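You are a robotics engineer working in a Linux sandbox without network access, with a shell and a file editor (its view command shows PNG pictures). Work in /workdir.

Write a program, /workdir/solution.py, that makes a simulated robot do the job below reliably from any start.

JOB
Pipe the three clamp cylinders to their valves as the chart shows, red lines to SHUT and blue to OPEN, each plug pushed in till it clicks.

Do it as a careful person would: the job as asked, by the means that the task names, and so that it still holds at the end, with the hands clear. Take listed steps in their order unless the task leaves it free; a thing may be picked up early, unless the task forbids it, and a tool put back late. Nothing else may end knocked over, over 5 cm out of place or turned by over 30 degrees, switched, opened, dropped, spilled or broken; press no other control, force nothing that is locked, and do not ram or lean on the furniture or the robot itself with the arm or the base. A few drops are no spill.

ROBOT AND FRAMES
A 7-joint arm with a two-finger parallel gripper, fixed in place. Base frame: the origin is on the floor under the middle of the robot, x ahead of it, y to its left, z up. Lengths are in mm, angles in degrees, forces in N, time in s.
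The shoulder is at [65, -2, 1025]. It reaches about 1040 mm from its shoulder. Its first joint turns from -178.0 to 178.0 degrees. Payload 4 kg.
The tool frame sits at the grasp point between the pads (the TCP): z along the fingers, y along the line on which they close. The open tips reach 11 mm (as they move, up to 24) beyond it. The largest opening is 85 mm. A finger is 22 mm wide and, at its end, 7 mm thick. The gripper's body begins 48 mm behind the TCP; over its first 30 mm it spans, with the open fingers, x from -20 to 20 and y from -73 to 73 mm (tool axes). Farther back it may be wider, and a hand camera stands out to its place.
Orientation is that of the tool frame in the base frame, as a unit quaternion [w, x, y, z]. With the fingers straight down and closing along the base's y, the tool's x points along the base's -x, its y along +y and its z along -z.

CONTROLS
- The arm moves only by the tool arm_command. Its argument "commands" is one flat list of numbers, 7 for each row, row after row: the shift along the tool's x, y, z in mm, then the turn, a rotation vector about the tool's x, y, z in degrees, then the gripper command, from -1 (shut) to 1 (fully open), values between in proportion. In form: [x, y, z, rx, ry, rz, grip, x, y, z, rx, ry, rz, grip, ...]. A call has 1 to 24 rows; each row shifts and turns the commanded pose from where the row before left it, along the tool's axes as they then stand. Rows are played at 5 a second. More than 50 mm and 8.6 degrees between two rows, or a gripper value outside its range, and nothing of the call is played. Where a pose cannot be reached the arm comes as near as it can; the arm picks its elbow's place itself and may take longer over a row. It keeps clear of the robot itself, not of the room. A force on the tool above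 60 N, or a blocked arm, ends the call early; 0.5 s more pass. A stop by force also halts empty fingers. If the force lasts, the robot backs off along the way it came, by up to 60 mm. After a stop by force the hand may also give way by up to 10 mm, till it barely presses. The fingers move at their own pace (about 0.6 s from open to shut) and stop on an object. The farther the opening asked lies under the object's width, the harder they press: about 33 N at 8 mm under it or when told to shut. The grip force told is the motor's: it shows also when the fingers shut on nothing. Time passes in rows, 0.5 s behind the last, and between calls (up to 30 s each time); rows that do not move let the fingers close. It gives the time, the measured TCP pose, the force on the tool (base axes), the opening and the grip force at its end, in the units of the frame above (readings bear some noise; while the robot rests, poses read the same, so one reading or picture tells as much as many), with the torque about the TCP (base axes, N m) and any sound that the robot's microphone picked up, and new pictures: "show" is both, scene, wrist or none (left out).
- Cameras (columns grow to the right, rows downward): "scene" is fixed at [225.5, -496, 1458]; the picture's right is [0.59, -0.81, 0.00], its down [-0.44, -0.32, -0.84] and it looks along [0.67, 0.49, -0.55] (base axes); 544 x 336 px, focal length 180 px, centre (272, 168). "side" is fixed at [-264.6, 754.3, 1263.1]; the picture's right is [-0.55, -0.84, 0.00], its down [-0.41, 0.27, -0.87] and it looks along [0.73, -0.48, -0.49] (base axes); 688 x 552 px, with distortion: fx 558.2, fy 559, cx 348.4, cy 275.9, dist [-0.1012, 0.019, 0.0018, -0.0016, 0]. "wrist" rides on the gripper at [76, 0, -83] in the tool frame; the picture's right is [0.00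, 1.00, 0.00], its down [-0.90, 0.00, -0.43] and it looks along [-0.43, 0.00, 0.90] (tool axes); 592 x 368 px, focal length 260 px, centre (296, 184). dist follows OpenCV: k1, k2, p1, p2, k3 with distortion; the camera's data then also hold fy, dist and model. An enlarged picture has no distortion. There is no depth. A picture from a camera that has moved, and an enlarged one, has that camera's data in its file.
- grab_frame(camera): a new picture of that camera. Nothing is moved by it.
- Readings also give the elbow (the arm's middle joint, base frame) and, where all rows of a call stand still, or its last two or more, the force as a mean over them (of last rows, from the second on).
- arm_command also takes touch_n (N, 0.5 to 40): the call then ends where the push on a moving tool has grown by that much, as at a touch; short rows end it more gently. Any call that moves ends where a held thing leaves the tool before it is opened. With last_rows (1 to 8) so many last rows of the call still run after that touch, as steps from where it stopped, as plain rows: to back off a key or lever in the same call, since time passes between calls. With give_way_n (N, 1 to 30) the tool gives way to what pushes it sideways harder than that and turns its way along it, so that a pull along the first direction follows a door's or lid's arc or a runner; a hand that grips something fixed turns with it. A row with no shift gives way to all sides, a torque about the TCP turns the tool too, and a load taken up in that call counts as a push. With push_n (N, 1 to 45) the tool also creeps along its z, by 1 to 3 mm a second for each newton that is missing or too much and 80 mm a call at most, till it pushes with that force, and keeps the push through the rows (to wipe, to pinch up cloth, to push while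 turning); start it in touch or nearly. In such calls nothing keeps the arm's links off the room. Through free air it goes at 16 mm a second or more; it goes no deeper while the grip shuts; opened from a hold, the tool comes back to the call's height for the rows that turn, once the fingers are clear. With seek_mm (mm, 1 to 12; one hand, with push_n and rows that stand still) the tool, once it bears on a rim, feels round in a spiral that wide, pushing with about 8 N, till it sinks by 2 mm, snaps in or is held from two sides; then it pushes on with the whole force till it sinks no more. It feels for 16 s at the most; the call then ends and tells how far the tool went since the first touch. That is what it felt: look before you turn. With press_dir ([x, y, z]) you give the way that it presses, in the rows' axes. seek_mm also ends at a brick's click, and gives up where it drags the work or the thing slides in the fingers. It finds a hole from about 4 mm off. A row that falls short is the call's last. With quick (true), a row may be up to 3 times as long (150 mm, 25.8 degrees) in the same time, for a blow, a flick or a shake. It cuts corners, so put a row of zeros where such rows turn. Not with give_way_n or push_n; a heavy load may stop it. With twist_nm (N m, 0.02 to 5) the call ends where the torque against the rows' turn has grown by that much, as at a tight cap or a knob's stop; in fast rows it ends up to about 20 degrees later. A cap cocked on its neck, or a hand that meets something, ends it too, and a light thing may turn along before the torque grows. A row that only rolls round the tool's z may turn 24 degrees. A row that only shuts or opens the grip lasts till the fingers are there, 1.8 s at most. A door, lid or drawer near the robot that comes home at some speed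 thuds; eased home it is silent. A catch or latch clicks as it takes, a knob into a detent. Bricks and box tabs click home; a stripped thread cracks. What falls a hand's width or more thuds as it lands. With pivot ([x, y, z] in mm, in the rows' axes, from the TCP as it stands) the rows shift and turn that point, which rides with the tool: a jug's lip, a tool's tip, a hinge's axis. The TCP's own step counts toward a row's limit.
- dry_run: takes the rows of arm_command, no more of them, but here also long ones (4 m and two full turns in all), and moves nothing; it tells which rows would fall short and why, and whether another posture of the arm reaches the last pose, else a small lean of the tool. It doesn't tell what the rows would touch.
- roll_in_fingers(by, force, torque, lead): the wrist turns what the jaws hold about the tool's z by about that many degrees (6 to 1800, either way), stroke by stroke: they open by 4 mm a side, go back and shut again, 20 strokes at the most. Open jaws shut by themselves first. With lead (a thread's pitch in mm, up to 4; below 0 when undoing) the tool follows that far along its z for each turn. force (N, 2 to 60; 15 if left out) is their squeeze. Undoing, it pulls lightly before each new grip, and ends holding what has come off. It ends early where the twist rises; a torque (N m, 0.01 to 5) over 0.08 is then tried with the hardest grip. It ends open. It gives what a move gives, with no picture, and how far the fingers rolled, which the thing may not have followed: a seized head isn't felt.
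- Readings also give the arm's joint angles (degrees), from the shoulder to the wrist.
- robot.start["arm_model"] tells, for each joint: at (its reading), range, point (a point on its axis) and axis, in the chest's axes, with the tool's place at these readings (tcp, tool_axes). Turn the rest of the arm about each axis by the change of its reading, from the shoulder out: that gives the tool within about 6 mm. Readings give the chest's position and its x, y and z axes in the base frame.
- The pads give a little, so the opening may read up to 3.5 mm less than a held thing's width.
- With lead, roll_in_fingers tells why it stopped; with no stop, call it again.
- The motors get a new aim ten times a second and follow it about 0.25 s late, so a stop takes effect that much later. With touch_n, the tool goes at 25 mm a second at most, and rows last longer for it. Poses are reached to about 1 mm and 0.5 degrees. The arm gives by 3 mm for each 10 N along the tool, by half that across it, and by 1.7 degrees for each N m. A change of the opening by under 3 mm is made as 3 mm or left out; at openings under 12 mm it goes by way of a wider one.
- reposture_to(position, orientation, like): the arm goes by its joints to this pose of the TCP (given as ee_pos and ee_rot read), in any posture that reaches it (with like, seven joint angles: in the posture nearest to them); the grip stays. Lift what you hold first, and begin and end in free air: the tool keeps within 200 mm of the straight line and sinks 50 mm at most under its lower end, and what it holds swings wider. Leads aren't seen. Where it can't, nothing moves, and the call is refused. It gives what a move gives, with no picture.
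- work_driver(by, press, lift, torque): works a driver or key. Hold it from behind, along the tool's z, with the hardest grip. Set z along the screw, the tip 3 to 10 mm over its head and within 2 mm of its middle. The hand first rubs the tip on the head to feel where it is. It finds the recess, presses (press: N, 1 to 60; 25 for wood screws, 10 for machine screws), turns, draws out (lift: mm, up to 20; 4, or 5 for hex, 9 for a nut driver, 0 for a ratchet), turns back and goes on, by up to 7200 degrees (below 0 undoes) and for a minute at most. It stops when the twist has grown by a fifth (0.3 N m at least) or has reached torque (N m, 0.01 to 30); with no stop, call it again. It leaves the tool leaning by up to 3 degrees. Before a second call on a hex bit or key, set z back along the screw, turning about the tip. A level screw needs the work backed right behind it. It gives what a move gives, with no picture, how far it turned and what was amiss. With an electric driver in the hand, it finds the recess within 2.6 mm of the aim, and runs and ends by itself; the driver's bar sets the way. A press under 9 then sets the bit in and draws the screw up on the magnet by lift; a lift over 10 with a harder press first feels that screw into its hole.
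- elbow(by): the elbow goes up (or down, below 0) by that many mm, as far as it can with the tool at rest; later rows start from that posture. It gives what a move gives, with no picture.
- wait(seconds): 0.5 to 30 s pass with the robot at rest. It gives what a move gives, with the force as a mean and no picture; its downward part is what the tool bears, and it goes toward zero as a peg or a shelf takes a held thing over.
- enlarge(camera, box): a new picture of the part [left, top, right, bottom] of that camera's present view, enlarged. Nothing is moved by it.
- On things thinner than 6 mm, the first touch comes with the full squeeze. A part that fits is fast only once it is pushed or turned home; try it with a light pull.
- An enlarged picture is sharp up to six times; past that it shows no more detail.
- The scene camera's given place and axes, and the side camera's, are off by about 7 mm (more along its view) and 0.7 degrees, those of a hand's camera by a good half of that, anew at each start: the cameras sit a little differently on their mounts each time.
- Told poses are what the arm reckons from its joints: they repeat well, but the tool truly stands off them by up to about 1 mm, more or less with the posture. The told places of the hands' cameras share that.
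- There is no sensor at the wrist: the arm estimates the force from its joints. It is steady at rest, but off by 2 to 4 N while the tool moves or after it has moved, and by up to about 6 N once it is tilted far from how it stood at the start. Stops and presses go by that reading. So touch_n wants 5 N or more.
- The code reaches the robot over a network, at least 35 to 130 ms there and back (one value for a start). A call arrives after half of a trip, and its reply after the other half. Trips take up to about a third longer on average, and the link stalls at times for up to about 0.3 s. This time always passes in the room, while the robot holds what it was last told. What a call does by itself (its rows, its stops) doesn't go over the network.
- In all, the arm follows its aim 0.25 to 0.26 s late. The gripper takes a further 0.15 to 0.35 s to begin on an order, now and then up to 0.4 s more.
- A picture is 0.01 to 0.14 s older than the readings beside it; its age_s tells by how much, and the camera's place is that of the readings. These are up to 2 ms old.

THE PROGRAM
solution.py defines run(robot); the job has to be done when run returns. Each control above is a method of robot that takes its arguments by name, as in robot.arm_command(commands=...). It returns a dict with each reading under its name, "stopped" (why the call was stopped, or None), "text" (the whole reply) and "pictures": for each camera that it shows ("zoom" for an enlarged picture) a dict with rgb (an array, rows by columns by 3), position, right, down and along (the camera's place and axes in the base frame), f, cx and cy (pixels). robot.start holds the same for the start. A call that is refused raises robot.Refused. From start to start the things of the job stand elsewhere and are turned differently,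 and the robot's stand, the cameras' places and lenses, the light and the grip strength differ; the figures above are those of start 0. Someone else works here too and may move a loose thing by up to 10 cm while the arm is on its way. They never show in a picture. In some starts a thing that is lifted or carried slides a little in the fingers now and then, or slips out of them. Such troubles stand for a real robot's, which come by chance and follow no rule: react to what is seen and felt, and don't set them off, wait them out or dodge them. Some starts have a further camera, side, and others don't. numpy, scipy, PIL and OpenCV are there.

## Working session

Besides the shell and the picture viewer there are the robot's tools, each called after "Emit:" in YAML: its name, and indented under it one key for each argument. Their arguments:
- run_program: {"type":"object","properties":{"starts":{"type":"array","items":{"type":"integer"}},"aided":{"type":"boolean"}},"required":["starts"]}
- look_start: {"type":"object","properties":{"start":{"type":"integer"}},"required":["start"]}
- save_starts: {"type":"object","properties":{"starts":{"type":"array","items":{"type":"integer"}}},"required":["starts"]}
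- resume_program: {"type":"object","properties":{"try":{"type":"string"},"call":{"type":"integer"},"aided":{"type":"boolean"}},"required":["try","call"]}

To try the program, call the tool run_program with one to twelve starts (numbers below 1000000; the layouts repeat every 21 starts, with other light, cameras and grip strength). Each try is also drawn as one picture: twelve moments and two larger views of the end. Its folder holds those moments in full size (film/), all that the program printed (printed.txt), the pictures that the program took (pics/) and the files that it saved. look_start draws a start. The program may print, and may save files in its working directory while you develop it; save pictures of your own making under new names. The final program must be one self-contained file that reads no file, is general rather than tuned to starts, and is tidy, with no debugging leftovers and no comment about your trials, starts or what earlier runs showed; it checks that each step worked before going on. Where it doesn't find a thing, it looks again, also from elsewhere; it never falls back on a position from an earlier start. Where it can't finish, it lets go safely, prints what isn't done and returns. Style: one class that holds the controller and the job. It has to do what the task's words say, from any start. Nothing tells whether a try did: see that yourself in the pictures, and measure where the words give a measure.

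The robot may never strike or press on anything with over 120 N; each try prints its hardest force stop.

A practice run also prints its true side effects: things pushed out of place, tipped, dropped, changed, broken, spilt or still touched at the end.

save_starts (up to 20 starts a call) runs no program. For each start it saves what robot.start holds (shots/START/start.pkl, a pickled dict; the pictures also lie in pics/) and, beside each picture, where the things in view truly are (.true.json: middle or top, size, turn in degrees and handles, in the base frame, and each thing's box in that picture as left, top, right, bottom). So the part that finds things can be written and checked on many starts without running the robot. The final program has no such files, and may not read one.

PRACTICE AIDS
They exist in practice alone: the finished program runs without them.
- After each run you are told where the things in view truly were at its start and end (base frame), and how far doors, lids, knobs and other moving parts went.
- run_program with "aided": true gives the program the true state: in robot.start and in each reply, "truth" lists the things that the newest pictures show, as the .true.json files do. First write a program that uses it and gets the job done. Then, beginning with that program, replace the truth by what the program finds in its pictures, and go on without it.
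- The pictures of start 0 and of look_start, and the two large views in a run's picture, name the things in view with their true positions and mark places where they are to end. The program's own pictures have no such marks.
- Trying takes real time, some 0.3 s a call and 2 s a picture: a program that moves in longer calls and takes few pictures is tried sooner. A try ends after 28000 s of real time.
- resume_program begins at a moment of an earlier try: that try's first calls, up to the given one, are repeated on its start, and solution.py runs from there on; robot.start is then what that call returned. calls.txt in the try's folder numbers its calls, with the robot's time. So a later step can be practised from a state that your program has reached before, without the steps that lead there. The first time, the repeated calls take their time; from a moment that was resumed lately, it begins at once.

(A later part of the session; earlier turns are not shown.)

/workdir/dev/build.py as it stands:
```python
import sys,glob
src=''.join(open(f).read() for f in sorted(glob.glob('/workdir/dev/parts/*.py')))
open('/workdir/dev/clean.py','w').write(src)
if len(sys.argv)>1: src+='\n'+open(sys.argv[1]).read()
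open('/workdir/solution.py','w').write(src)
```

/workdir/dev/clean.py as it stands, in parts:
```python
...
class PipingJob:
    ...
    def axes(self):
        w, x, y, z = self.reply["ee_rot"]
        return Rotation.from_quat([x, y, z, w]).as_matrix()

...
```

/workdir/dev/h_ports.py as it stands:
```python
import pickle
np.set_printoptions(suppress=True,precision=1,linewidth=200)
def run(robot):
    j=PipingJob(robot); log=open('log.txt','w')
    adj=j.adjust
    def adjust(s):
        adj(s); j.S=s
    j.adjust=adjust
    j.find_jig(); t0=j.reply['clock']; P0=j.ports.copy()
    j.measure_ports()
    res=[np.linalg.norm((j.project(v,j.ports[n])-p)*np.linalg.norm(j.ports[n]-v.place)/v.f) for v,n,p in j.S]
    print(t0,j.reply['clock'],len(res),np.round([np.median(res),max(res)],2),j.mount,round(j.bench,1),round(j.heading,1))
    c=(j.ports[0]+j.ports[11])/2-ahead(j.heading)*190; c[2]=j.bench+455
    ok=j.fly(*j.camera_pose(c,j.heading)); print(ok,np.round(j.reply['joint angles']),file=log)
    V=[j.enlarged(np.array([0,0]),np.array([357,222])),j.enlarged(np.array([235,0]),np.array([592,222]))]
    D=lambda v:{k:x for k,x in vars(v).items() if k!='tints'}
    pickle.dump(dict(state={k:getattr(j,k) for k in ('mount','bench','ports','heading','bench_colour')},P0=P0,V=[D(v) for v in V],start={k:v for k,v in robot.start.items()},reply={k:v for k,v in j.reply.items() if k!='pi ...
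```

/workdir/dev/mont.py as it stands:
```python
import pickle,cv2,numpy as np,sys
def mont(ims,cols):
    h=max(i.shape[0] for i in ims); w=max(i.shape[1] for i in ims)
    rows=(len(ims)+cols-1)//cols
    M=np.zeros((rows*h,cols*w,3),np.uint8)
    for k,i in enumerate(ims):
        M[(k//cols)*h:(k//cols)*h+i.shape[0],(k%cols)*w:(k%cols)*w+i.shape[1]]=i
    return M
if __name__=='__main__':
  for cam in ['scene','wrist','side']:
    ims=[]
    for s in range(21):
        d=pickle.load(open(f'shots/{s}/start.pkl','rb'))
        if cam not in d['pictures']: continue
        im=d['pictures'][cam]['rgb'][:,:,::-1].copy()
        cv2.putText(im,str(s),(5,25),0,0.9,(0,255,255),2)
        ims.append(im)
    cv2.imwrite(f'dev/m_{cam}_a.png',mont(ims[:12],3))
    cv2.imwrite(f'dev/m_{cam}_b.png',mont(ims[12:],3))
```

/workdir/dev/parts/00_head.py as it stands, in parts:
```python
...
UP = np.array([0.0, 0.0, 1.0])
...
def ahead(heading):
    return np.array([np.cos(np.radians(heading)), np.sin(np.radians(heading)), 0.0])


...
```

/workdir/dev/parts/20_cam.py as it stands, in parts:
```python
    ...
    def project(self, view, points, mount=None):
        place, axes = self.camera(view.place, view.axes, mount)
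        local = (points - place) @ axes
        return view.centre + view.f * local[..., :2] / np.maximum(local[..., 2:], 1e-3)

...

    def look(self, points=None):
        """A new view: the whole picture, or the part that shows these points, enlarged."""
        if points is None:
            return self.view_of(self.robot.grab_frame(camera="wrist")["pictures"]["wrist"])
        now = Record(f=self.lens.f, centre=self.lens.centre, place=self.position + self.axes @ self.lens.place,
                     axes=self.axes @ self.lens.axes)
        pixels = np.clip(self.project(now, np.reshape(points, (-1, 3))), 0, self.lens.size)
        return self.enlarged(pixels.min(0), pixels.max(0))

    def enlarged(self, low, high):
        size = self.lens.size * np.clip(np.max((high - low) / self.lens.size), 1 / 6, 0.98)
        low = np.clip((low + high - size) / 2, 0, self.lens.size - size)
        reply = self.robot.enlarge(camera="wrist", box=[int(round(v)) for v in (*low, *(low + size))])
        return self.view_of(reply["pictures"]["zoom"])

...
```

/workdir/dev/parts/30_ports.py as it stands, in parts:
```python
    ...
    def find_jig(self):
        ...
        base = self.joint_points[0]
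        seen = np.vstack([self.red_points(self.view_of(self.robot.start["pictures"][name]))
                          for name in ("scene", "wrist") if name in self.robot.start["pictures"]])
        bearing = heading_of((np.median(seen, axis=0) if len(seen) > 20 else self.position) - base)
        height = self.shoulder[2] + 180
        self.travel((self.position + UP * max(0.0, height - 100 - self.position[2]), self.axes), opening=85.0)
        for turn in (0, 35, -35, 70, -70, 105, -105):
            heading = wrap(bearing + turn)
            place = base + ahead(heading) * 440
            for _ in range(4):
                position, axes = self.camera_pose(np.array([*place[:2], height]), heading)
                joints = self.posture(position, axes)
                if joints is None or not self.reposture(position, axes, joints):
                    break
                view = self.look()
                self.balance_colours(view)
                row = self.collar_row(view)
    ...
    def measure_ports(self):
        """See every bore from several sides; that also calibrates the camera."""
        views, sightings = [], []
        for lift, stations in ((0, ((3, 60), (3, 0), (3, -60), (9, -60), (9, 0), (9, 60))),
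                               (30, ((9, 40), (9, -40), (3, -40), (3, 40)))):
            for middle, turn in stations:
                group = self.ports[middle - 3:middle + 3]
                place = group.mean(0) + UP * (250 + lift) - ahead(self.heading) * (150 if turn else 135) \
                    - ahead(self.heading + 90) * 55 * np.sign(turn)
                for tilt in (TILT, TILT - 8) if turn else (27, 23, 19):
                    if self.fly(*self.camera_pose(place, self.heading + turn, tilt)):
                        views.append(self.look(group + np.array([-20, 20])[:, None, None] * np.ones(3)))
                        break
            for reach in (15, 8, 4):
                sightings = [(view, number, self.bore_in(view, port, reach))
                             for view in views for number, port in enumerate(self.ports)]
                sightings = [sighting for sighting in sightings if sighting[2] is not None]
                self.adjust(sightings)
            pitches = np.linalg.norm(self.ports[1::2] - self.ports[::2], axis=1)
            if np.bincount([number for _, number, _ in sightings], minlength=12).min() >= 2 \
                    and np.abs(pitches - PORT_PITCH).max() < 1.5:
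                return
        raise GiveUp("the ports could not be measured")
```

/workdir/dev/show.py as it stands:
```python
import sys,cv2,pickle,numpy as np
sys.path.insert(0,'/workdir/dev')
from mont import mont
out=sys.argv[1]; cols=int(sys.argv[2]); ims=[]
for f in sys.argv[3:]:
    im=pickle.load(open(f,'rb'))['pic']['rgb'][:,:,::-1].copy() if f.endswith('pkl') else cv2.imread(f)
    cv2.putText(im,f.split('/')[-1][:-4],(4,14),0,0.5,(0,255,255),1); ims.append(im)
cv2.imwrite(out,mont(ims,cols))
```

Emit:
run_program:
  starts: [12,13,14,15,16,17,18,19,20]

```text
start 12: the program crashed; ended at 96 s after 65 calls; force stops 0; side effects: none; picture: runs/011_start12/film.png
truly, at the start (base frame, mm): red air line middle [407.0, 215.0, 743.0]; red air plug middle [207.0, 418.0, 747.0], turned 45.0 degrees; red air plug middle [607.0, 11.0, 747.0], turned 45.0 degrees; red air line middle [464.0, 280.0, 743.0]; red air plug middle [256.0, 474.0, 747.0], turned 56.0 degrees; red air plug middle [659.0, 72.0, 747.0], turned 43.0 degrees; red air line middle [501.0, 388.0, 743.0]; red air plug middle [291.0, 581.0, 747.0], turned 52.0 degrees; red air plug middle [709.0, 193.0, 747.0], turned 47.0 degrees; blue air line middle [515.0, 169.0, 743.0]; blue air plug middle [307.0, 364.0, 747.0], turned 47.0 degrees; blue air plug middle [724.0, -25.0, 747.0], turned 47.0 degrees; blue air line middle [538.0, 243.0, 743.0]; blue air plug middle [309.0, 407.0, 747.0], turned 69.0 degrees; blue air plug middle [750.0, 53.0, 747.0], turned 48.0 degrees; blue air line middle [541.0, 322.0, 743.0]
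truly, at the end (base frame, mm): red air line middle [407.0, 215.0, 743.0]; red air plug middle [207.0, 418.0, 747.0], turned 45.0 degrees; red air plug middle [607.0, 11.0, 747.0], turned 45.0 degrees; red air line middle [464.0, 280.0, 743.0]; red air plug middle [256.0, 474.0, 747.0], turned 56.0 degrees; red air plug middle [659.0, 72.0, 747.0], turned 43.0 degrees; red air line middle [501.0, 388.0, 743.0]; red air plug middle [291.0, 581.0, 747.0], turned 52.0 degrees; red air plug middle [709.0, 193.0, 747.0], turned 47.0 degrees; blue air line middle [515.0, 169.0, 743.0]; blue air plug middle [307.0, 364.0, 747.0], turned 47.0 degrees; blue air plug middle [724.0, -25.0, 747.0], turned 47.0 degrees; blue air line middle [538.0, 243.0, 743.0]; blue air plug middle [309.0, 407.0, 747.0], turned 69.0 degrees; blue air plug middle [750.0, 53.0, 747.0], turned 48.0 degrees; blue air line middle [541.0, 322.0, 743.0]
Traceback (most recent call last):
  File "solution.py", line 436, in run
    j.measure_ports()
    ~~~~~~~~~~~~~~~^^
  File "solution.py", line 424, in measure_ports
    raise GiveUp("the ports could not be measured")
<run_path>.GiveUp: the ports could not be measured

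start 13: the program crashed; ended at 47 s after 27 calls; force stops 0; side effects: none; picture: runs/011_start13/film.png
truly, at the start (base frame, mm): red air line middle [434.0, 108.0, 743.0]; red air plug middle [241.0, 318.0, 747.0], turned 43.0 degrees; red air plug middle [626.0, -102.0, 747.0], turned 43.0 degrees; red air line middle [482.0, 179.0, 743.0]; red air plug middle [288.0, 388.0, 747.0], turned 43.0 degrees; red air plug middle [679.0, -27.0, 747.0], turned 43.0 degrees; red air line middle [511.0, 284.0, 743.0]; red air plug middle [341.0, 493.0, 747.0], turned 65.0 degrees; red air plug middle [677.0, 62.0, 747.0], turned 39.0 degrees; blue air line middle [552.0, 36.0, 743.0]; blue air plug middle [351.0, 238.0, 747.0], turned 45.0 degrees; blue air plug middle [754.0, -165.0, 747.0], turned 45.0 degrees; blue air line middle [545.0, 127.0, 743.0]; blue air plug middle [350.0, 334.0, 747.0], turned 44.0 degrees; blue air plug middle [740.0, -81.0, 747.0], turned 43.0 degrees; blue air line middle [578.0, 240.0, 744.0]
truly, at the end (base frame, mm): red air line middle [434.0, 108.0, 743.0]; red air plug middle [241.0, 318.0, 747.0], turned 43.0 degrees; red air plug middle [626.0, -102.0, 747.0], turned 43.0 degrees; red air line middle [482.0, 179.0, 743.0]; red air plug middle [288.0, 388.0, 747.0], turned 43.0 degrees; red air plug middle [679.0, -27.0, 747.0], turned 43.0 degrees; red air line middle [511.0, 284.0, 743.0]; red air plug middle [341.0, 493.0, 747.0], turned 65.0 degrees; red air plug middle [677.0, 62.0, 747.0], turned 39.0 degrees; blue air line middle [552.0, 36.0, 743.0]; blue air plug middle [351.0, 238.0, 747.0], turned 45.0 degrees; blue air plug middle [754.0, -165.0, 747.0], turned 45.0 degrees; blue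 air line middle [545.0, 127.0, 743.0]; blue air plug middle [350.0, 334.0, 747.0], turned 44.0 degrees; blue air plug middle [740.0, -81.0, 747.0], turned 43.0 degrees; blue air line middle [578.0, 240.0, 744.0]
Traceback (most recent call last):
  File "solution.py", line 436, in run
    j.measure_ports()
    ~~~~~~~~~~~~~~~^^
  File "solution.py", line 424, in measure_ports
    raise GiveUp("the ports could not be measured")
<run_path>.GiveUp: the ports could not be measured

start 14: the program crashed; ended at 44 s after 26 calls; force stops 0; side effects: none; picture: runs/011_start14/film.png
truly, at the start (base frame, mm): red air line middle [393.0, 145.0, 743.0]; red air plug middle [185.0, 340.0, 747.0], turned 47.0 degrees; red air plug middle [601.0, -49.0, 747.0], turned 47.0 degrees; red air line middle [469.0, 142.0, 743.0]; red air plug middle [260.0, 335.0, 747.0], turned 48.0 degrees; red air plug middle [678.0, -51.0, 747.0], turned 47.0 degrees; red air line middle [490.0, 251.0, 743.0]; red air plug middle [287.0, 449.0, 747.0], turned 45.0 degrees; red air plug middle [678.0, 44.0, 747.0], turned 29.0 degrees; blue air line middle [390.0, 227.0, 744.0]; blue air plug middle [194.0, 430.0, 747.0], turned 43.0 degrees; blue air plug middle [583.0, 25.0, 747.0], turned 56.0 degrees; blue air line middle [539.0, 153.0, 744.0]; blue air plug middle [359.0, 355.0, 747.0], turned 17.0 degrees; blue air plug middle [762.0, -20.0, 747.0], turned 43.0 degrees; blue air line middle [530.0, 299.0, 743.0]
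truly, at the end (base frame, mm): red air line middle [393.0, 145.0, 743.0]; red air plug middle [185.0, 340.0, 747.0], turned 47.0 degrees; red air plug middle [601.0, -49.0, 747.0], turned 47.0 degrees; red air line middle [469.0, 142.0, 743.0]; red air plug middle [260.0, 335.0, 747.0], turned 48.0 degrees; red air plug middle [678.0, -51.0, 747.0], turned 47.0 degrees; red air line middle [490.0, 251.0, 743.0]; red air plug middle [287.0, 449.0, 747.0], turned 45.0 degrees; red air plug middle [678.0, 44.0, 747.0], turned 29.0 degrees; blue air line middle [390.0, 227.0, 744.0]; blue air plug middle [194.0, 430.0, 747.0], turned 43.0 degrees; blue air plug middle [583.0, 25.0, 747.0], turned 56.0 degrees; blue air line middle [539.0, 153.0, 744.0]; blue air plug middle [359.0, 355.0, 747.0], turned 17.0 degrees; blue air plug middle [762.0, -20.0, 747.0], turned 43.0 degrees; blue air line middle [530.0, 299.0, 743.0]
Traceback (most recent call last):
  File "solution.py", line 436, in run
    j.measure_ports()
    ~~~~~~~~~~~~~~~^^
  File "solution.py", line 424, in measure_ports
    raise GiveUp("the ports could not be measured")
<run_path>.GiveUp: the ports could not be measured

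start 15: the program crashed; ended at 44 s after 27 calls; force stops 0; side effects: none; picture: runs/011_start15/film.png
truly, at the start (base frame, mm): red air line middle [480.0, -42.0, 743.0]; red air plug middle [473.0, 243.0, 747.0], turned 2.0 degrees; red air plug middle [488.0, -326.0, 747.0], turned 2.0 degrees; red air line middle [565.0, -64.0, 743.0]; red air plug middle [558.0, 221.0, 747.0], turned 1.0 degrees; red air plug middle [572.0, -349.0, 747.0], turned 1.0 degrees; red air line middle [615.0, -36.0, 743.0]; red air plug middle [608.0, 249.0, 747.0], turned 1.0 degrees; red air plug middle [610.0, -320.0, 747.0], turned -2.0 degrees; blue air line middle [519.0, -184.0, 743.0]; blue air plug middle [534.0, 101.0, 747.0], turned -3.0 degrees; blue air plug middle [505.0, -468.0, 747.0], turned -3.0 degrees; blue air line middle [602.0, -213.0, 743.0]; blue air plug middle [590.0, 72.0, 747.0], turned 3.0 degrees; blue air plug middle [616.0, -498.0, 747.0], turned 4.0 degrees; blue air line middle [659.0, -124.0, 743.0]
truly, at the end (base frame, mm): red air line middle [480.0, -42.0, 743.0]; red air plug middle [473.0, 243.0, 747.0], turned 2.0 degrees; red air plug middle [488.0, -326.0, 747.0], turned 2.0 degrees; red air line middle [565.0, -64.0, 743.0]; red air plug middle [558.0, 221.0, 747.0], turned 1.0 degrees; red air plug middle [572.0, -349.0, 747.0], turned 1.0 degrees; red air line middle [615.0, -36.0, 743.0]; red air plug middle [608.0, 249.0, 747.0], turned 1.0 degrees; red air plug middle [610.0, -320.0, 747.0], turned -2.0 degrees; blue air line middle [519.0, -184.0, 743.0]; blue air plug middle [534.0, 101.0, 747.0], turned -3.0 degrees; blue air plug middle [505.0, -468.0, 747.0], turned -3.0 degrees; blue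 air line middle [602.0, -213.0, 743.0]; blue air plug middle [590.0, 72.0, 747.0], turned 3.0 degrees; blue air plug middle [616.0, -498.0, 747.0], turned 4.0 degrees; blue air line middle [659.0, -124.0, 743.0]
Traceback (most recent call last):
  File "solution.py", line 436, in run
    j.measure_ports()
    ~~~~~~~~~~~~~~~^^
  File "solution.py", line 424, in measure_ports
    raise GiveUp("the ports could not be measured")
<run_path>.GiveUp: the ports could not be measured

start 16: the program crashed; ended at 42 s after 24 calls; force stops 0; side effects: none; picture: runs/011_start16/film.png
truly, at the start (base frame, mm): red air line middle [330.0, 153.0, 743.0]; red air plug middle [126.0, 352.0, 747.0], turned 46.0 degrees; red air plug middle [523.0, -56.0, 747.0], turned 39.0 degrees; red air line middle [328.0, 267.0, 743.0]; red air plug middle [135.0, 475.0, 747.0], turned 43.0 degrees; red air plug middle [527.0, 66.0, 747.0], turned 44.0 degrees; red air line middle [441.0, 284.0, 743.0]; red air plug middle [223.0, 469.0, 747.0], turned 50.0 degrees; red air plug middle [659.0, 101.0, 747.0], turned 50.0 degrees; blue air line middle [396.0, 114.0, 743.0]; blue air plug middle [200.0, 321.0, 747.0], turned 43.0 degrees; blue air plug middle [591.0, -94.0, 747.0], turned 37.0 degrees; blue air line middle [484.0, 156.0, 744.0]; blue air plug middle [332.0, 393.0, 747.0], turned 26.0 degrees; blue air plug middle [682.0, -45.0, 747.0], turned 46.0 degrees; blue air line middle [442.0, 220.0, 743.0]
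truly, at the end (base frame, mm): red air line middle [330.0, 153.0, 743.0]; red air plug middle [126.0, 352.0, 747.0], turned 46.0 degrees; red air plug middle [523.0, -56.0, 747.0], turned 39.0 degrees; red air line middle [328.0, 267.0, 743.0]; red air plug middle [135.0, 475.0, 747.0], turned 43.0 degrees; red air plug middle [527.0, 66.0, 747.0], turned 44.0 degrees; red air line middle [441.0, 284.0, 743.0]; red air plug middle [223.0, 469.0, 747.0], turned 50.0 degrees; red air plug middle [659.0, 101.0, 747.0], turned 50.0 degrees; blue air line middle [396.0, 114.0, 743.0]; blue air plug middle [200.0, 321.0, 747.0], turned 43.0 degrees; blue air plug middle [591.0, -94.0, 747.0], turned 37.0 degrees; blue air line middle [484.0, 156.0, 744.0]; blue air plug middle [332.0, 393.0, 747.0], turned 26.0 degrees; blue air plug middle [682.0, -45.0, 747.0], turned 46.0 degrees; blue air line middle [442.0, 220.0, 743.0]
Traceback (most recent call last):
  File "solution.py", line 436, in run
    j.measure_ports()
    ~~~~~~~~~~~~~~~^^
  File "solution.py", line 424, in measure_ports
    raise GiveUp("the ports could not be measured")
<run_path>.GiveUp: the ports could not be measured

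start 17: the program crashed; ended at 46 s after 27 calls; force stops 0; side effects: none; picture: runs/011_start17/film.png
truly, at the start (base frame, mm): red air line middle [436.0, 84.0, 743.0]; red air plug middle [233.0, 285.0, 747.0], turned 45.0 degrees; red air plug middle [638.0, -116.0, 747.0], turned 45.0 degrees; red air line middle [460.0, 194.0, 743.0]; red air plug middle [262.0, 399.0, 747.0], turned 44.0 degrees; red air plug middle [659.0, -10.0, 747.0], turned 44.0 degrees; red air line middle [508.0, 251.0, 743.0]; red air plug middle [315.0, 461.0, 747.0], turned 43.0 degrees; red air plug middle [701.0, 41.0, 747.0], turned 43.0 degrees; blue air line middle [555.0, 57.0, 743.0]; blue air plug middle [339.0, 244.0, 747.0], turned 49.0 degrees; blue air plug middle [771.0, -128.0, 747.0], turned 49.0 degrees; blue air line middle [535.0, 148.0, 743.0]; blue air plug middle [335.0, 351.0, 747.0], turned 45.0 degrees; blue air plug middle [736.0, -54.0, 747.0], turned 45.0 degrees; blue air line middle [572.0, 266.0, 743.0]
truly, at the end (base frame, mm): red air line middle [436.0, 84.0, 743.0]; red air plug middle [233.0, 285.0, 747.0], turned 45.0 degrees; red air plug middle [638.0, -116.0, 747.0], turned 45.0 degrees; red air line middle [460.0, 194.0, 743.0]; red air plug middle [262.0, 399.0, 747.0], turned 44.0 degrees; red air plug middle [659.0, -10.0, 747.0], turned 44.0 degrees; red air line middle [508.0, 251.0, 743.0]; red air plug middle [315.0, 461.0, 747.0], turned 43.0 degrees; red air plug middle [701.0, 41.0, 747.0], turned 43.0 degrees; blue air line middle [555.0, 57.0, 743.0]; blue air plug middle [339.0, 244.0, 747.0], turned 49.0 degrees; blue air plug middle [771.0, -128.0, 747.0], turned 49.0 degrees; blue air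 line middle [535.0, 148.0, 743.0]; blue air plug middle [335.0, 351.0, 747.0], turned 45.0 degrees; blue air plug middle [736.0, -54.0, 747.0], turned 45.0 degrees; blue air line middle [572.0, 266.0, 743.0]
Traceback (most recent call last):
  File "solution.py", line 436, in run
    j.measure_ports()
    ~~~~~~~~~~~~~~~^^
  File "solution.py", line 424, in measure_ports
    raise GiveUp("the ports could not be measured")
<run_path>.GiveUp: the ports could not be measured

start 18: the program crashed; ended at 39 s after 24 calls; force stops 0; side effects: none; picture: runs/011_start18/film.png
truly, at the start (base frame, mm): red air line middle [352.0, 261.0, 743.0]; red air plug middle [146.0, 459.0, 747.0], turned 46.0 degrees; red air plug middle [557.0, 64.0, 747.0], turned 46.0 degrees; red air line middle [401.0, 318.0, 743.0]; red air plug middle [216.0, 534.0, 747.0], turned 41.0 degrees; red air plug middle [591.0, 106.0, 747.0], turned 41.0 degrees; red air line middle [421.0, 388.0, 743.0]; red air plug middle [221.0, 591.0, 747.0], turned 45.0 degrees; red air plug middle [621.0, 185.0, 747.0], turned 45.0 degrees; blue air line middle [448.0, 214.0, 743.0]; blue air plug middle [255.0, 423.0, 747.0], turned 43.0 degrees; blue air plug middle [642.0, 5.0, 747.0], turned 43.0 degrees; blue air line middle [514.0, 255.0, 743.0]; blue air plug middle [329.0, 470.0, 747.0], turned 31.0 degrees; blue air plug middle [723.0, 61.0, 747.0], turned 48.0 degrees; blue air line middle [567.0, 310.0, 743.0]
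truly, at the end (base frame, mm): red air line middle [352.0, 261.0, 743.0]; red air plug middle [146.0, 459.0, 747.0], turned 46.0 degrees; red air plug middle [557.0, 64.0, 747.0], turned 46.0 degrees; red air line middle [401.0, 318.0, 743.0]; red air plug middle [216.0, 534.0, 747.0], turned 41.0 degrees; red air plug middle [591.0, 106.0, 747.0], turned 41.0 degrees; red air line middle [421.0, 388.0, 743.0]; red air plug middle [221.0, 591.0, 747.0], turned 45.0 degrees; red air plug middle [621.0, 185.0, 747.0], turned 45.0 degrees; blue air line middle [448.0, 214.0, 743.0]; blue air plug middle [255.0, 423.0, 747.0], turned 43.0 degrees; blue air plug middle [642.0, 5.0, 747.0], turned 43.0 degrees; blue air line middle [514.0, 255.0, 743.0]; blue air plug middle [329.0, 470.0, 747.0], turned 31.0 degrees; blue air plug middle [723.0, 61.0, 747.0], turned 48.0 degrees; blue air line middle [567.0, 310.0, 743.0]
Traceback (most recent call last):
  File "solution.py", line 436, in run
    j.measure_ports()
    ~~~~~~~~~~~~~~~^^
  File "solution.py", line 424, in measure_ports
    raise GiveUp("the ports could not be measured")
<run_path>.GiveUp: the ports could not be measured

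start 19: the program crashed; ended at 43 s after 24 calls; force stops 0; side effects: none; picture: runs/011_start19/film.png
truly, at the start (base frame, mm): red air line middle [231.0, 250.0, 743.0]; red air plug middle [45.0, 466.0, 747.0], turned 41.0 degrees; red air plug middle [417.0, 33.0, 747.0], turned 41.0 degrees; red air line middle [335.0, 233.0, 743.0]; red air plug middle [125.0, 426.0, 747.0], turned 47.0 degrees; red air plug middle [545.0, 40.0, 747.0], turned 47.0 degrees; red air line middle [423.0, 236.0, 743.0]; red air plug middle [220.0, 436.0, 747.0], turned 45.0 degrees; red air plug middle [626.0, 36.0, 747.0], turned 45.0 degrees; blue air line middle [297.0, 207.0, 744.0]; blue air plug middle [63.0, 358.0, 747.0], turned 76.0 degrees; blue air plug middle [506.0, 14.0, 747.0], turned 47.0 degrees; blue air line middle [394.0, 331.0, 743.0]; blue air plug middle [209.0, 544.0, 747.0], turned 48.0 degrees; blue air plug middle [607.0, 153.0, 747.0], turned 62.0 degrees; blue air line middle [501.0, 241.0, 744.0]
truly, at the end (base frame, mm): red air line middle [231.0, 250.0, 743.0]; red air plug middle [45.0, 466.0, 747.0], turned 41.0 degrees; red air plug middle [417.0, 33.0, 747.0], turned 41.0 degrees; red air line middle [335.0, 233.0, 743.0]; red air plug middle [125.0, 426.0, 747.0], turned 47.0 degrees; red air plug middle [545.0, 40.0, 747.0], turned 47.0 degrees; red air line middle [423.0, 236.0, 743.0]; red air plug middle [220.0, 436.0, 747.0], turned 45.0 degrees; red air plug middle [626.0, 36.0, 747.0], turned 45.0 degrees; blue air line middle [297.0, 207.0, 744.0]; blue air plug middle [63.0, 358.0, 747.0], turned 76.0 degrees; blue air plug middle [506.0, 14.0, 747.0], turned 47.0 degrees; blue air line middle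 [394.0, 331.0, 743.0]; blue air plug middle [209.0, 544.0, 747.0], turned 48.0 degrees; blue air plug middle [607.0, 153.0, 747.0], turned 62.0 degrees; blue air line middle [501.0, 241.0, 744.0]
Traceback (most recent call last):
  File "solution.py", line 436, in run
    j.measure_ports()
    ~~~~~~~~~~~~~~~^^
  File "solution.py", line 424, in measure_ports
    raise GiveUp("the ports could not be measured")
<run_path>.GiveUp: the ports could not be measured

start 20: the program crashed; ended at 42 s after 24 calls; force stops 0; side effects: none; picture: runs/011_start20/film.png
truly, at the start (base frame, mm): red air line middle [337.0, -128.0, 743.0]; red air plug middle [326.0, 157.0, 747.0], turned 2.0 degrees; red air plug middle [348.0, -412.0, 747.0], turned 2.0 degrees; red air line middle [411.0, -109.0, 743.0]; red air plug middle [404.0, 176.0, 747.0], turned 2.0 degrees; red air plug middle [420.0, -394.0, 747.0], turned 2.0 degrees; red air line middle [485.0, -108.0, 743.0]; red air plug middle [503.0, 176.0, 747.0], turned -4.0 degrees; red air plug middle [466.0, -393.0, 747.0], turned -4.0 degrees; blue air line middle [353.0, -220.0, 743.0]; blue air plug middle [372.0, 64.0, 747.0], turned -4.0 degrees; blue air plug middle [336.0, -505.0, 747.0], turned -4.0 degrees; blue air line middle [451.0, -232.0, 743.0]; blue air plug middle [454.0, 53.0, 747.0], turned 0.0 degrees; blue air plug middle [449.0, -517.0, 747.0], turned 0.0 degrees; blue air line middle [517.0, -255.0, 743.0]
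truly, at the end (base frame, mm): red air line middle [337.0, -128.0, 743.0]; red air plug middle [326.0, 157.0, 747.0], turned 2.0 degrees; red air plug middle [348.0, -412.0, 747.0], turned 2.0 degrees; red air line middle [411.0, -109.0, 743.0]; red air plug middle [404.0, 176.0, 747.0], turned 2.0 degrees; red air plug middle [420.0, -394.0, 747.0], turned 2.0 degrees; red air line middle [485.0, -108.0, 743.0]; red air plug middle [503.0, 176.0, 747.0], turned -4.0 degrees; red air plug middle [466.0, -393.0, 747.0], turned -4.0 degrees; blue air line middle [353.0, -220.0, 743.0]; blue air plug middle [372.0, 64.0, 747.0], turned -4.0 degrees; blue air plug middle [336.0, -505.0, 747.0], turned -4.0 degrees; blue air line middle [451.0, -232.0, 743.0]; blue air plug middle [454.0, 53.0, 747.0], turned 0.0 degrees; blue air plug middle [449.0, -517.0, 747.0], turned 0.0 degrees; blue air line middle [517.0, -255.0, 743.0]
Traceback (most recent call last):
  File "solution.py", line 436, in run
    j.measure_ports()
    ~~~~~~~~~~~~~~~^^
  File "solution.py", line 424, in measure_ports
    raise GiveUp("the ports could not be measured")
<run_path>.GiveUp: the ports could not be measured
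```

```bash
cd /workdir; cut -c1-200 runs/011_start13/calls.txt; python3 dev/show.py dev/v.png 3 runs/011_start13/pics/*{wrist,zoom}.png
```

```text
1 1.2 s arm_command
2 10.0 s reposture_to
3 10.1 s grab_frame
4 13.1 s reposture_to
5 13.2 s grab_frame
6 15.8 s arm_command
7 15.8 s enlarge
8 18.5 s arm_command
9 18.5 s enlarge
10 21.5 s arm_command
11 24.5 s reposture_to
12 24.6 s enlarge
13 27.3 s arm_command
14 27.4 s enlarge
15 30.0 s arm_command
16 30.0 s enlarge
17 32.6 s arm_command
18 35.2 s reposture_to
19 35.2 s enlarge
20 37.1 s arm_command
21 37.2 s enlarge
22 40.4 s arm_command
23 40.5 s enlarge
24 43.0 s arm_command
25 43.1 s enlarge
26 46.5 s arm_command
27 46.5 s enlarge
```

View /workdir/dev/v.png

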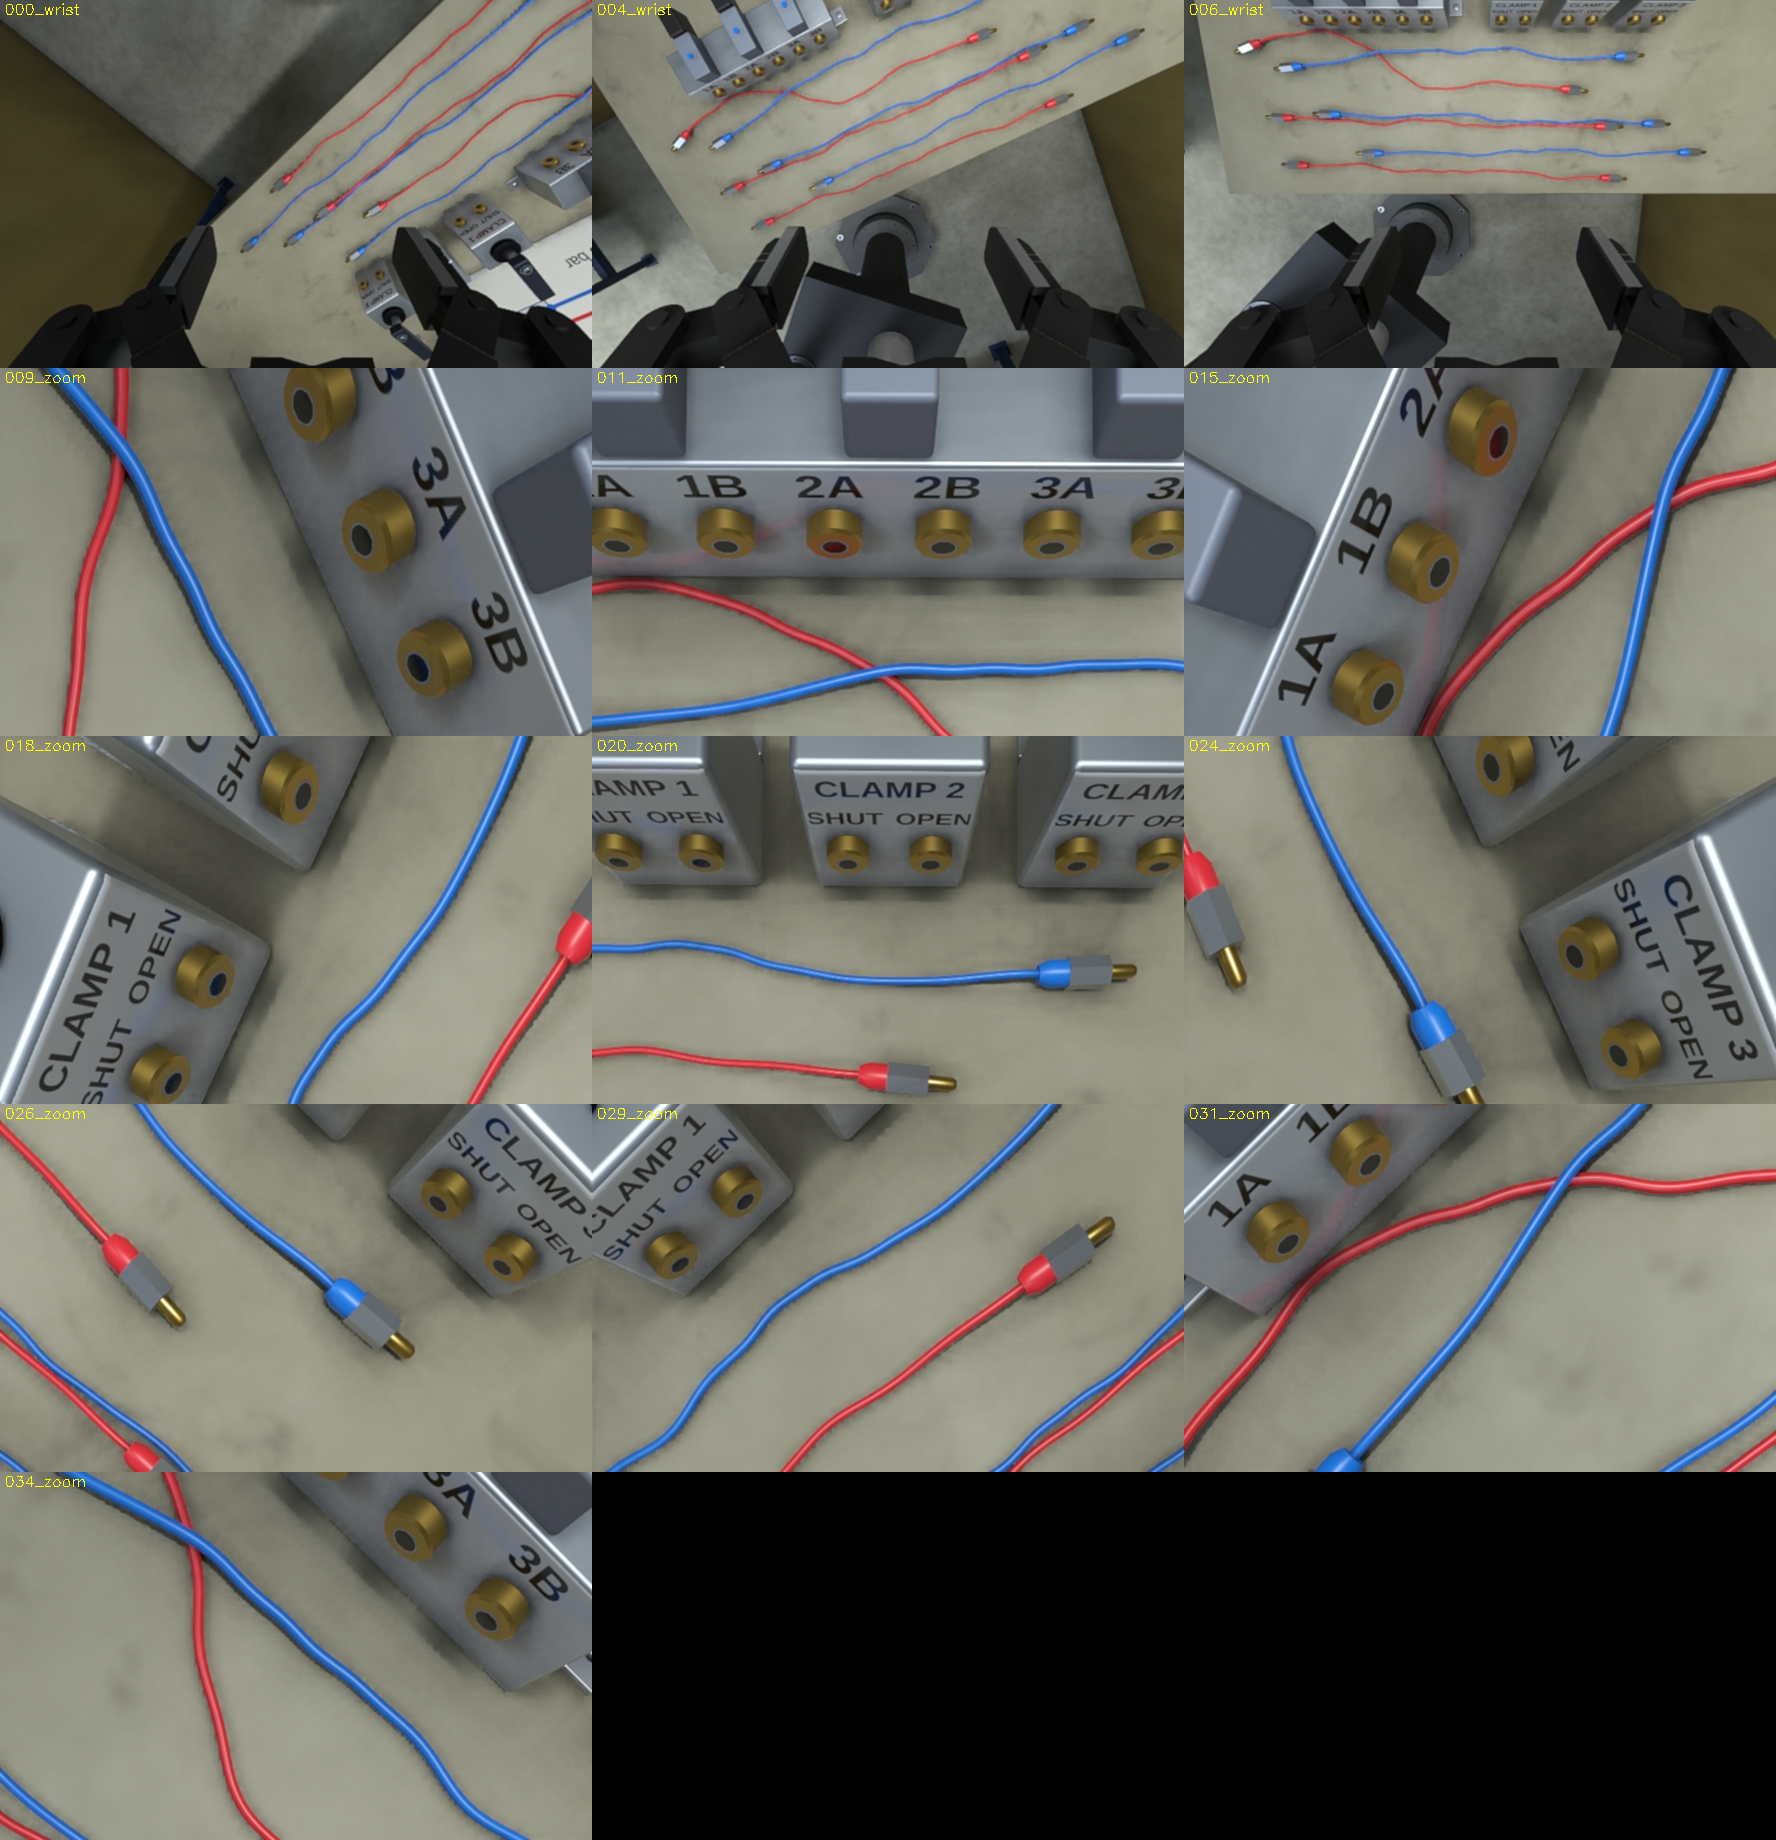

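```bash
cd /workdir; python3 - <<'E'
p='dev/parts/30_ports.py'; s=open(p).read()
s=s.replace("""((0, ((3, 60), (3, 0), (3, -60), (9, -60), (9, 0), (9, 60))),""","""((0, ((3, 55), (3, 0), (3, -55), (9, -55), (9, 0), (9, 55))),""")
s=s.replace("""                place = group.mean(0) + UP * (250 + lift) - ahead(self.heading) * (150 if turn else 135) \\
                    - ahead(self.heading + 90) * 55 * np.sign(turn)
""","""                place = group.mean(0) + UP * (260 + lift) - ahead(self.heading) * 145 \\
                    + ahead(self.heading + 90) * 85 * np.sign(turn)
""")
s=s.replace("views.append(self.look(group + np.array([-20, 20])[:, None, None] * np.ones(3)))","views.append(self.look(group, 30))")
s=s.replace("place = base + ahead(heading) * 440","place = base + ahead(heading) * 500")
open(p,'w').write(s)
p='dev/parts/20_cam.py'; s=open(p).read()
s=s.replace('''    def look(self, points=None):
        """A new view: the whole picture, or the part that shows these points, enlarged."""''','''    def look(self, points=None, margin=0.0):
        """A new view: the whole picture, or the part that shows these points, enlarged."""''')
s=s.replace('''        pixels = np.clip(self.project(now, np.reshape(points, (-1, 3))), 0, self.lens.size)
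''','''        points = np.reshape(points, (-1, 1, 3)) + margin * np.vstack([now.axes.T[:2], -now.axes.T[:2]])
        pixels = np.clip(self.project(now, points.reshape(-1, 3)), 0, self.lens.size)
''')
open(p,'w').write(s)
E
python3 dev/build.py dev/h_ports.py; cut -c1-60 runs/011_start12/calls.txt | head -40 | tr '\n' ';'; python3 dev/show.py dev/v.png 3 $(ls runs/011_start12/pics/*wrist.png | head -6)
```

```text
1 1.2 s arm_command;2 8.9 s reposture_to;3 9.0 s grab_frame;4 10.9 s reposture_to;5 11.0 s grab_frame;6 11.8 s reposture_to;7 11.9 s grab_frame;8 12.7 s reposture_to;9 12.7 s grab_frame;10 15.8 s reposture_to;11 15.8 s grab_frame;12 18.0 s reposture_to;13 18.1 s grab_frame;14 18.9 s reposture_to;15 18.9 s grab_frame;16 19.7 s reposture_to;17 19.8 s grab_frame;18 21.8 s reposture_to;19 21.8 s grab_frame;20 24.7 s reposture_to;21 24.7 s grab_frame;22 28.8 s reposture_to;23 28.9 s grab_frame;24 29.7 s reposture_to;25 29.8 s grab_frame;26 32.9 s reposture_to;27 33.0 s grab_frame;28 37.3 s reposture_to;29 37.4 s grab_frame;30 38.7 s reposture_to;31 38.7 s grab_frame;32 44.5 s reposture_to;33 44.5 s grab_frame;34 49.2 s reposture_to;35 49.3 s grab_frame;36 54.6 s reposture_to;37 54.6 s grab_frame;38 56.5 s reposture_to;39 56.6 s grab_frame;40 62.0 s arm_command;
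```

Emit:
run_program:
  starts: [12,19]

```text
start 12: the program ran to its end; ended at 39 s after 26 calls; force stops 0; side effects: none; picture: runs/012_start12/film.png
truly, at the start (base frame, mm): red air line middle [407.0, 215.0, 743.0]; red air plug middle [207.0, 418.0, 747.0], turned 45.0 degrees; red air plug middle [607.0, 11.0, 747.0], turned 45.0 degrees; red air line middle [464.0, 280.0, 743.0]; red air plug middle [256.0, 474.0, 747.0], turned 56.0 degrees; red air plug middle [659.0, 72.0, 747.0], turned 43.0 degrees; red air line middle [501.0, 388.0, 743.0]; red air plug middle [291.0, 581.0, 747.0], turned 52.0 degrees; red air plug middle [709.0, 193.0, 747.0], turned 47.0 degrees; blue air line middle [515.0, 169.0, 743.0]; blue air plug middle [307.0, 364.0, 747.0], turned 47.0 degrees; blue air plug middle [724.0, -25.0, 747.0], turned 47.0 degrees; blue air line middle [538.0, 243.0, 743.0]; blue air plug middle [309.0, 407.0, 747.0], turned 69.0 degrees; blue air plug middle [750.0, 53.0, 747.0], turned 48.0 degrees; blue air line middle [541.0, 322.0, 743.0]
truly, at the end (base frame, mm): red air line middle [407.0, 215.0, 743.0]; red air plug middle [207.0, 418.0, 747.0], turned 45.0 degrees; red air plug middle [607.0, 11.0, 747.0], turned 45.0 degrees; red air line middle [464.0, 280.0, 743.0]; red air plug middle [256.0, 474.0, 747.0], turned 56.0 degrees; red air plug middle [659.0, 72.0, 747.0], turned 43.0 degrees; red air line middle [501.0, 388.0, 743.0]; red air plug middle [291.0, 581.0, 747.0], turned 52.0 degrees; red air plug middle [709.0, 193.0, 747.0], turned 47.0 degrees; blue air line middle [515.0, 169.0, 743.0]; blue air plug middle [307.0, 364.0, 747.0], turned 47.0 degrees; blue air plug middle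 [724.0, -25.0, 747.0], turned 47.0 degrees; blue air line middle [538.0, 243.0, 743.0]; blue air plug middle [309.0, 407.0, 747.0], turned 69.0 degrees; blue air plug middle [750.0, 53.0, 747.0], turned 48.0 degrees; blue air line middle [541.0, 322.0, 743.0]
8.9 36.1 53 [0.1 0.9] [-2.  -3.9 -8.7 -0.2 -0.   0.1] 742.0 44.9

start 19: the program crashed; ended at 54 s after 39 calls; force stops 0; side effects: none; picture: runs/012_start19/film.png
truly, at the start (base frame, mm): red air line middle [231.0, 250.0, 743.0]; red air plug middle [45.0, 466.0, 747.0], turned 41.0 degrees; red air plug middle [417.0, 33.0, 747.0], turned 41.0 degrees; red air line middle [335.0, 233.0, 743.0]; red air plug middle [125.0, 426.0, 747.0], turned 47.0 degrees; red air plug middle [545.0, 40.0, 747.0], turned 47.0 degrees; red air line middle [423.0, 236.0, 743.0]; red air plug middle [220.0, 436.0, 747.0], turned 45.0 degrees; red air plug middle [626.0, 36.0, 747.0], turned 45.0 degrees; blue air line middle [297.0, 207.0, 744.0]; blue air plug middle [63.0, 358.0, 747.0], turned 76.0 degrees; blue air plug middle [506.0, 14.0, 747.0], turned 47.0 degrees; blue air line middle [394.0, 331.0, 743.0]; blue air plug middle [209.0, 544.0, 747.0], turned 48.0 degrees; blue air plug middle [607.0, 153.0, 747.0], turned 62.0 degrees; blue air line middle [501.0, 241.0, 744.0]
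truly, at the end (base frame, mm): red air line middle [231.0, 250.0, 743.0]; red air plug middle [45.0, 466.0, 747.0], turned 41.0 degrees; red air plug middle [417.0, 33.0, 747.0], turned 41.0 degrees; red air line middle [335.0, 233.0, 743.0]; red air plug middle [125.0, 426.0, 747.0], turned 47.0 degrees; red air plug middle [545.0, 40.0, 747.0], turned 47.0 degrees; red air line middle [423.0, 236.0, 743.0]; red air plug middle [220.0, 436.0, 747.0], turned 45.0 degrees; red air plug middle [626.0, 36.0, 747.0], turned 45.0 degrees; blue air line middle [297.0, 207.0, 744.0]; blue air plug middle [63.0, 358.0, 747.0], turned 76.0 degrees; blue air plug middle [506.0, 14.0, 747.0], turned 47.0 degrees; blue air line middle [394.0, 331.0, 743.0]; blue air plug middle [209.0, 544.0, 747.0], turned 48.0 degrees; blue air plug middle [607.0, 153.0, 747.0], turned 62.0 degrees; blue air line middle [501.0, 241.0, 744.0]
Traceback (most recent call last):
  File "solution.py", line 437, in run
    j.measure_ports()
    ~~~~~~~~~~~~~~~^^
  File "solution.py", line 425, in measure_ports
    raise GiveUp("the ports could not be measured")
<run_path>.GiveUp: the ports could not be measured
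```

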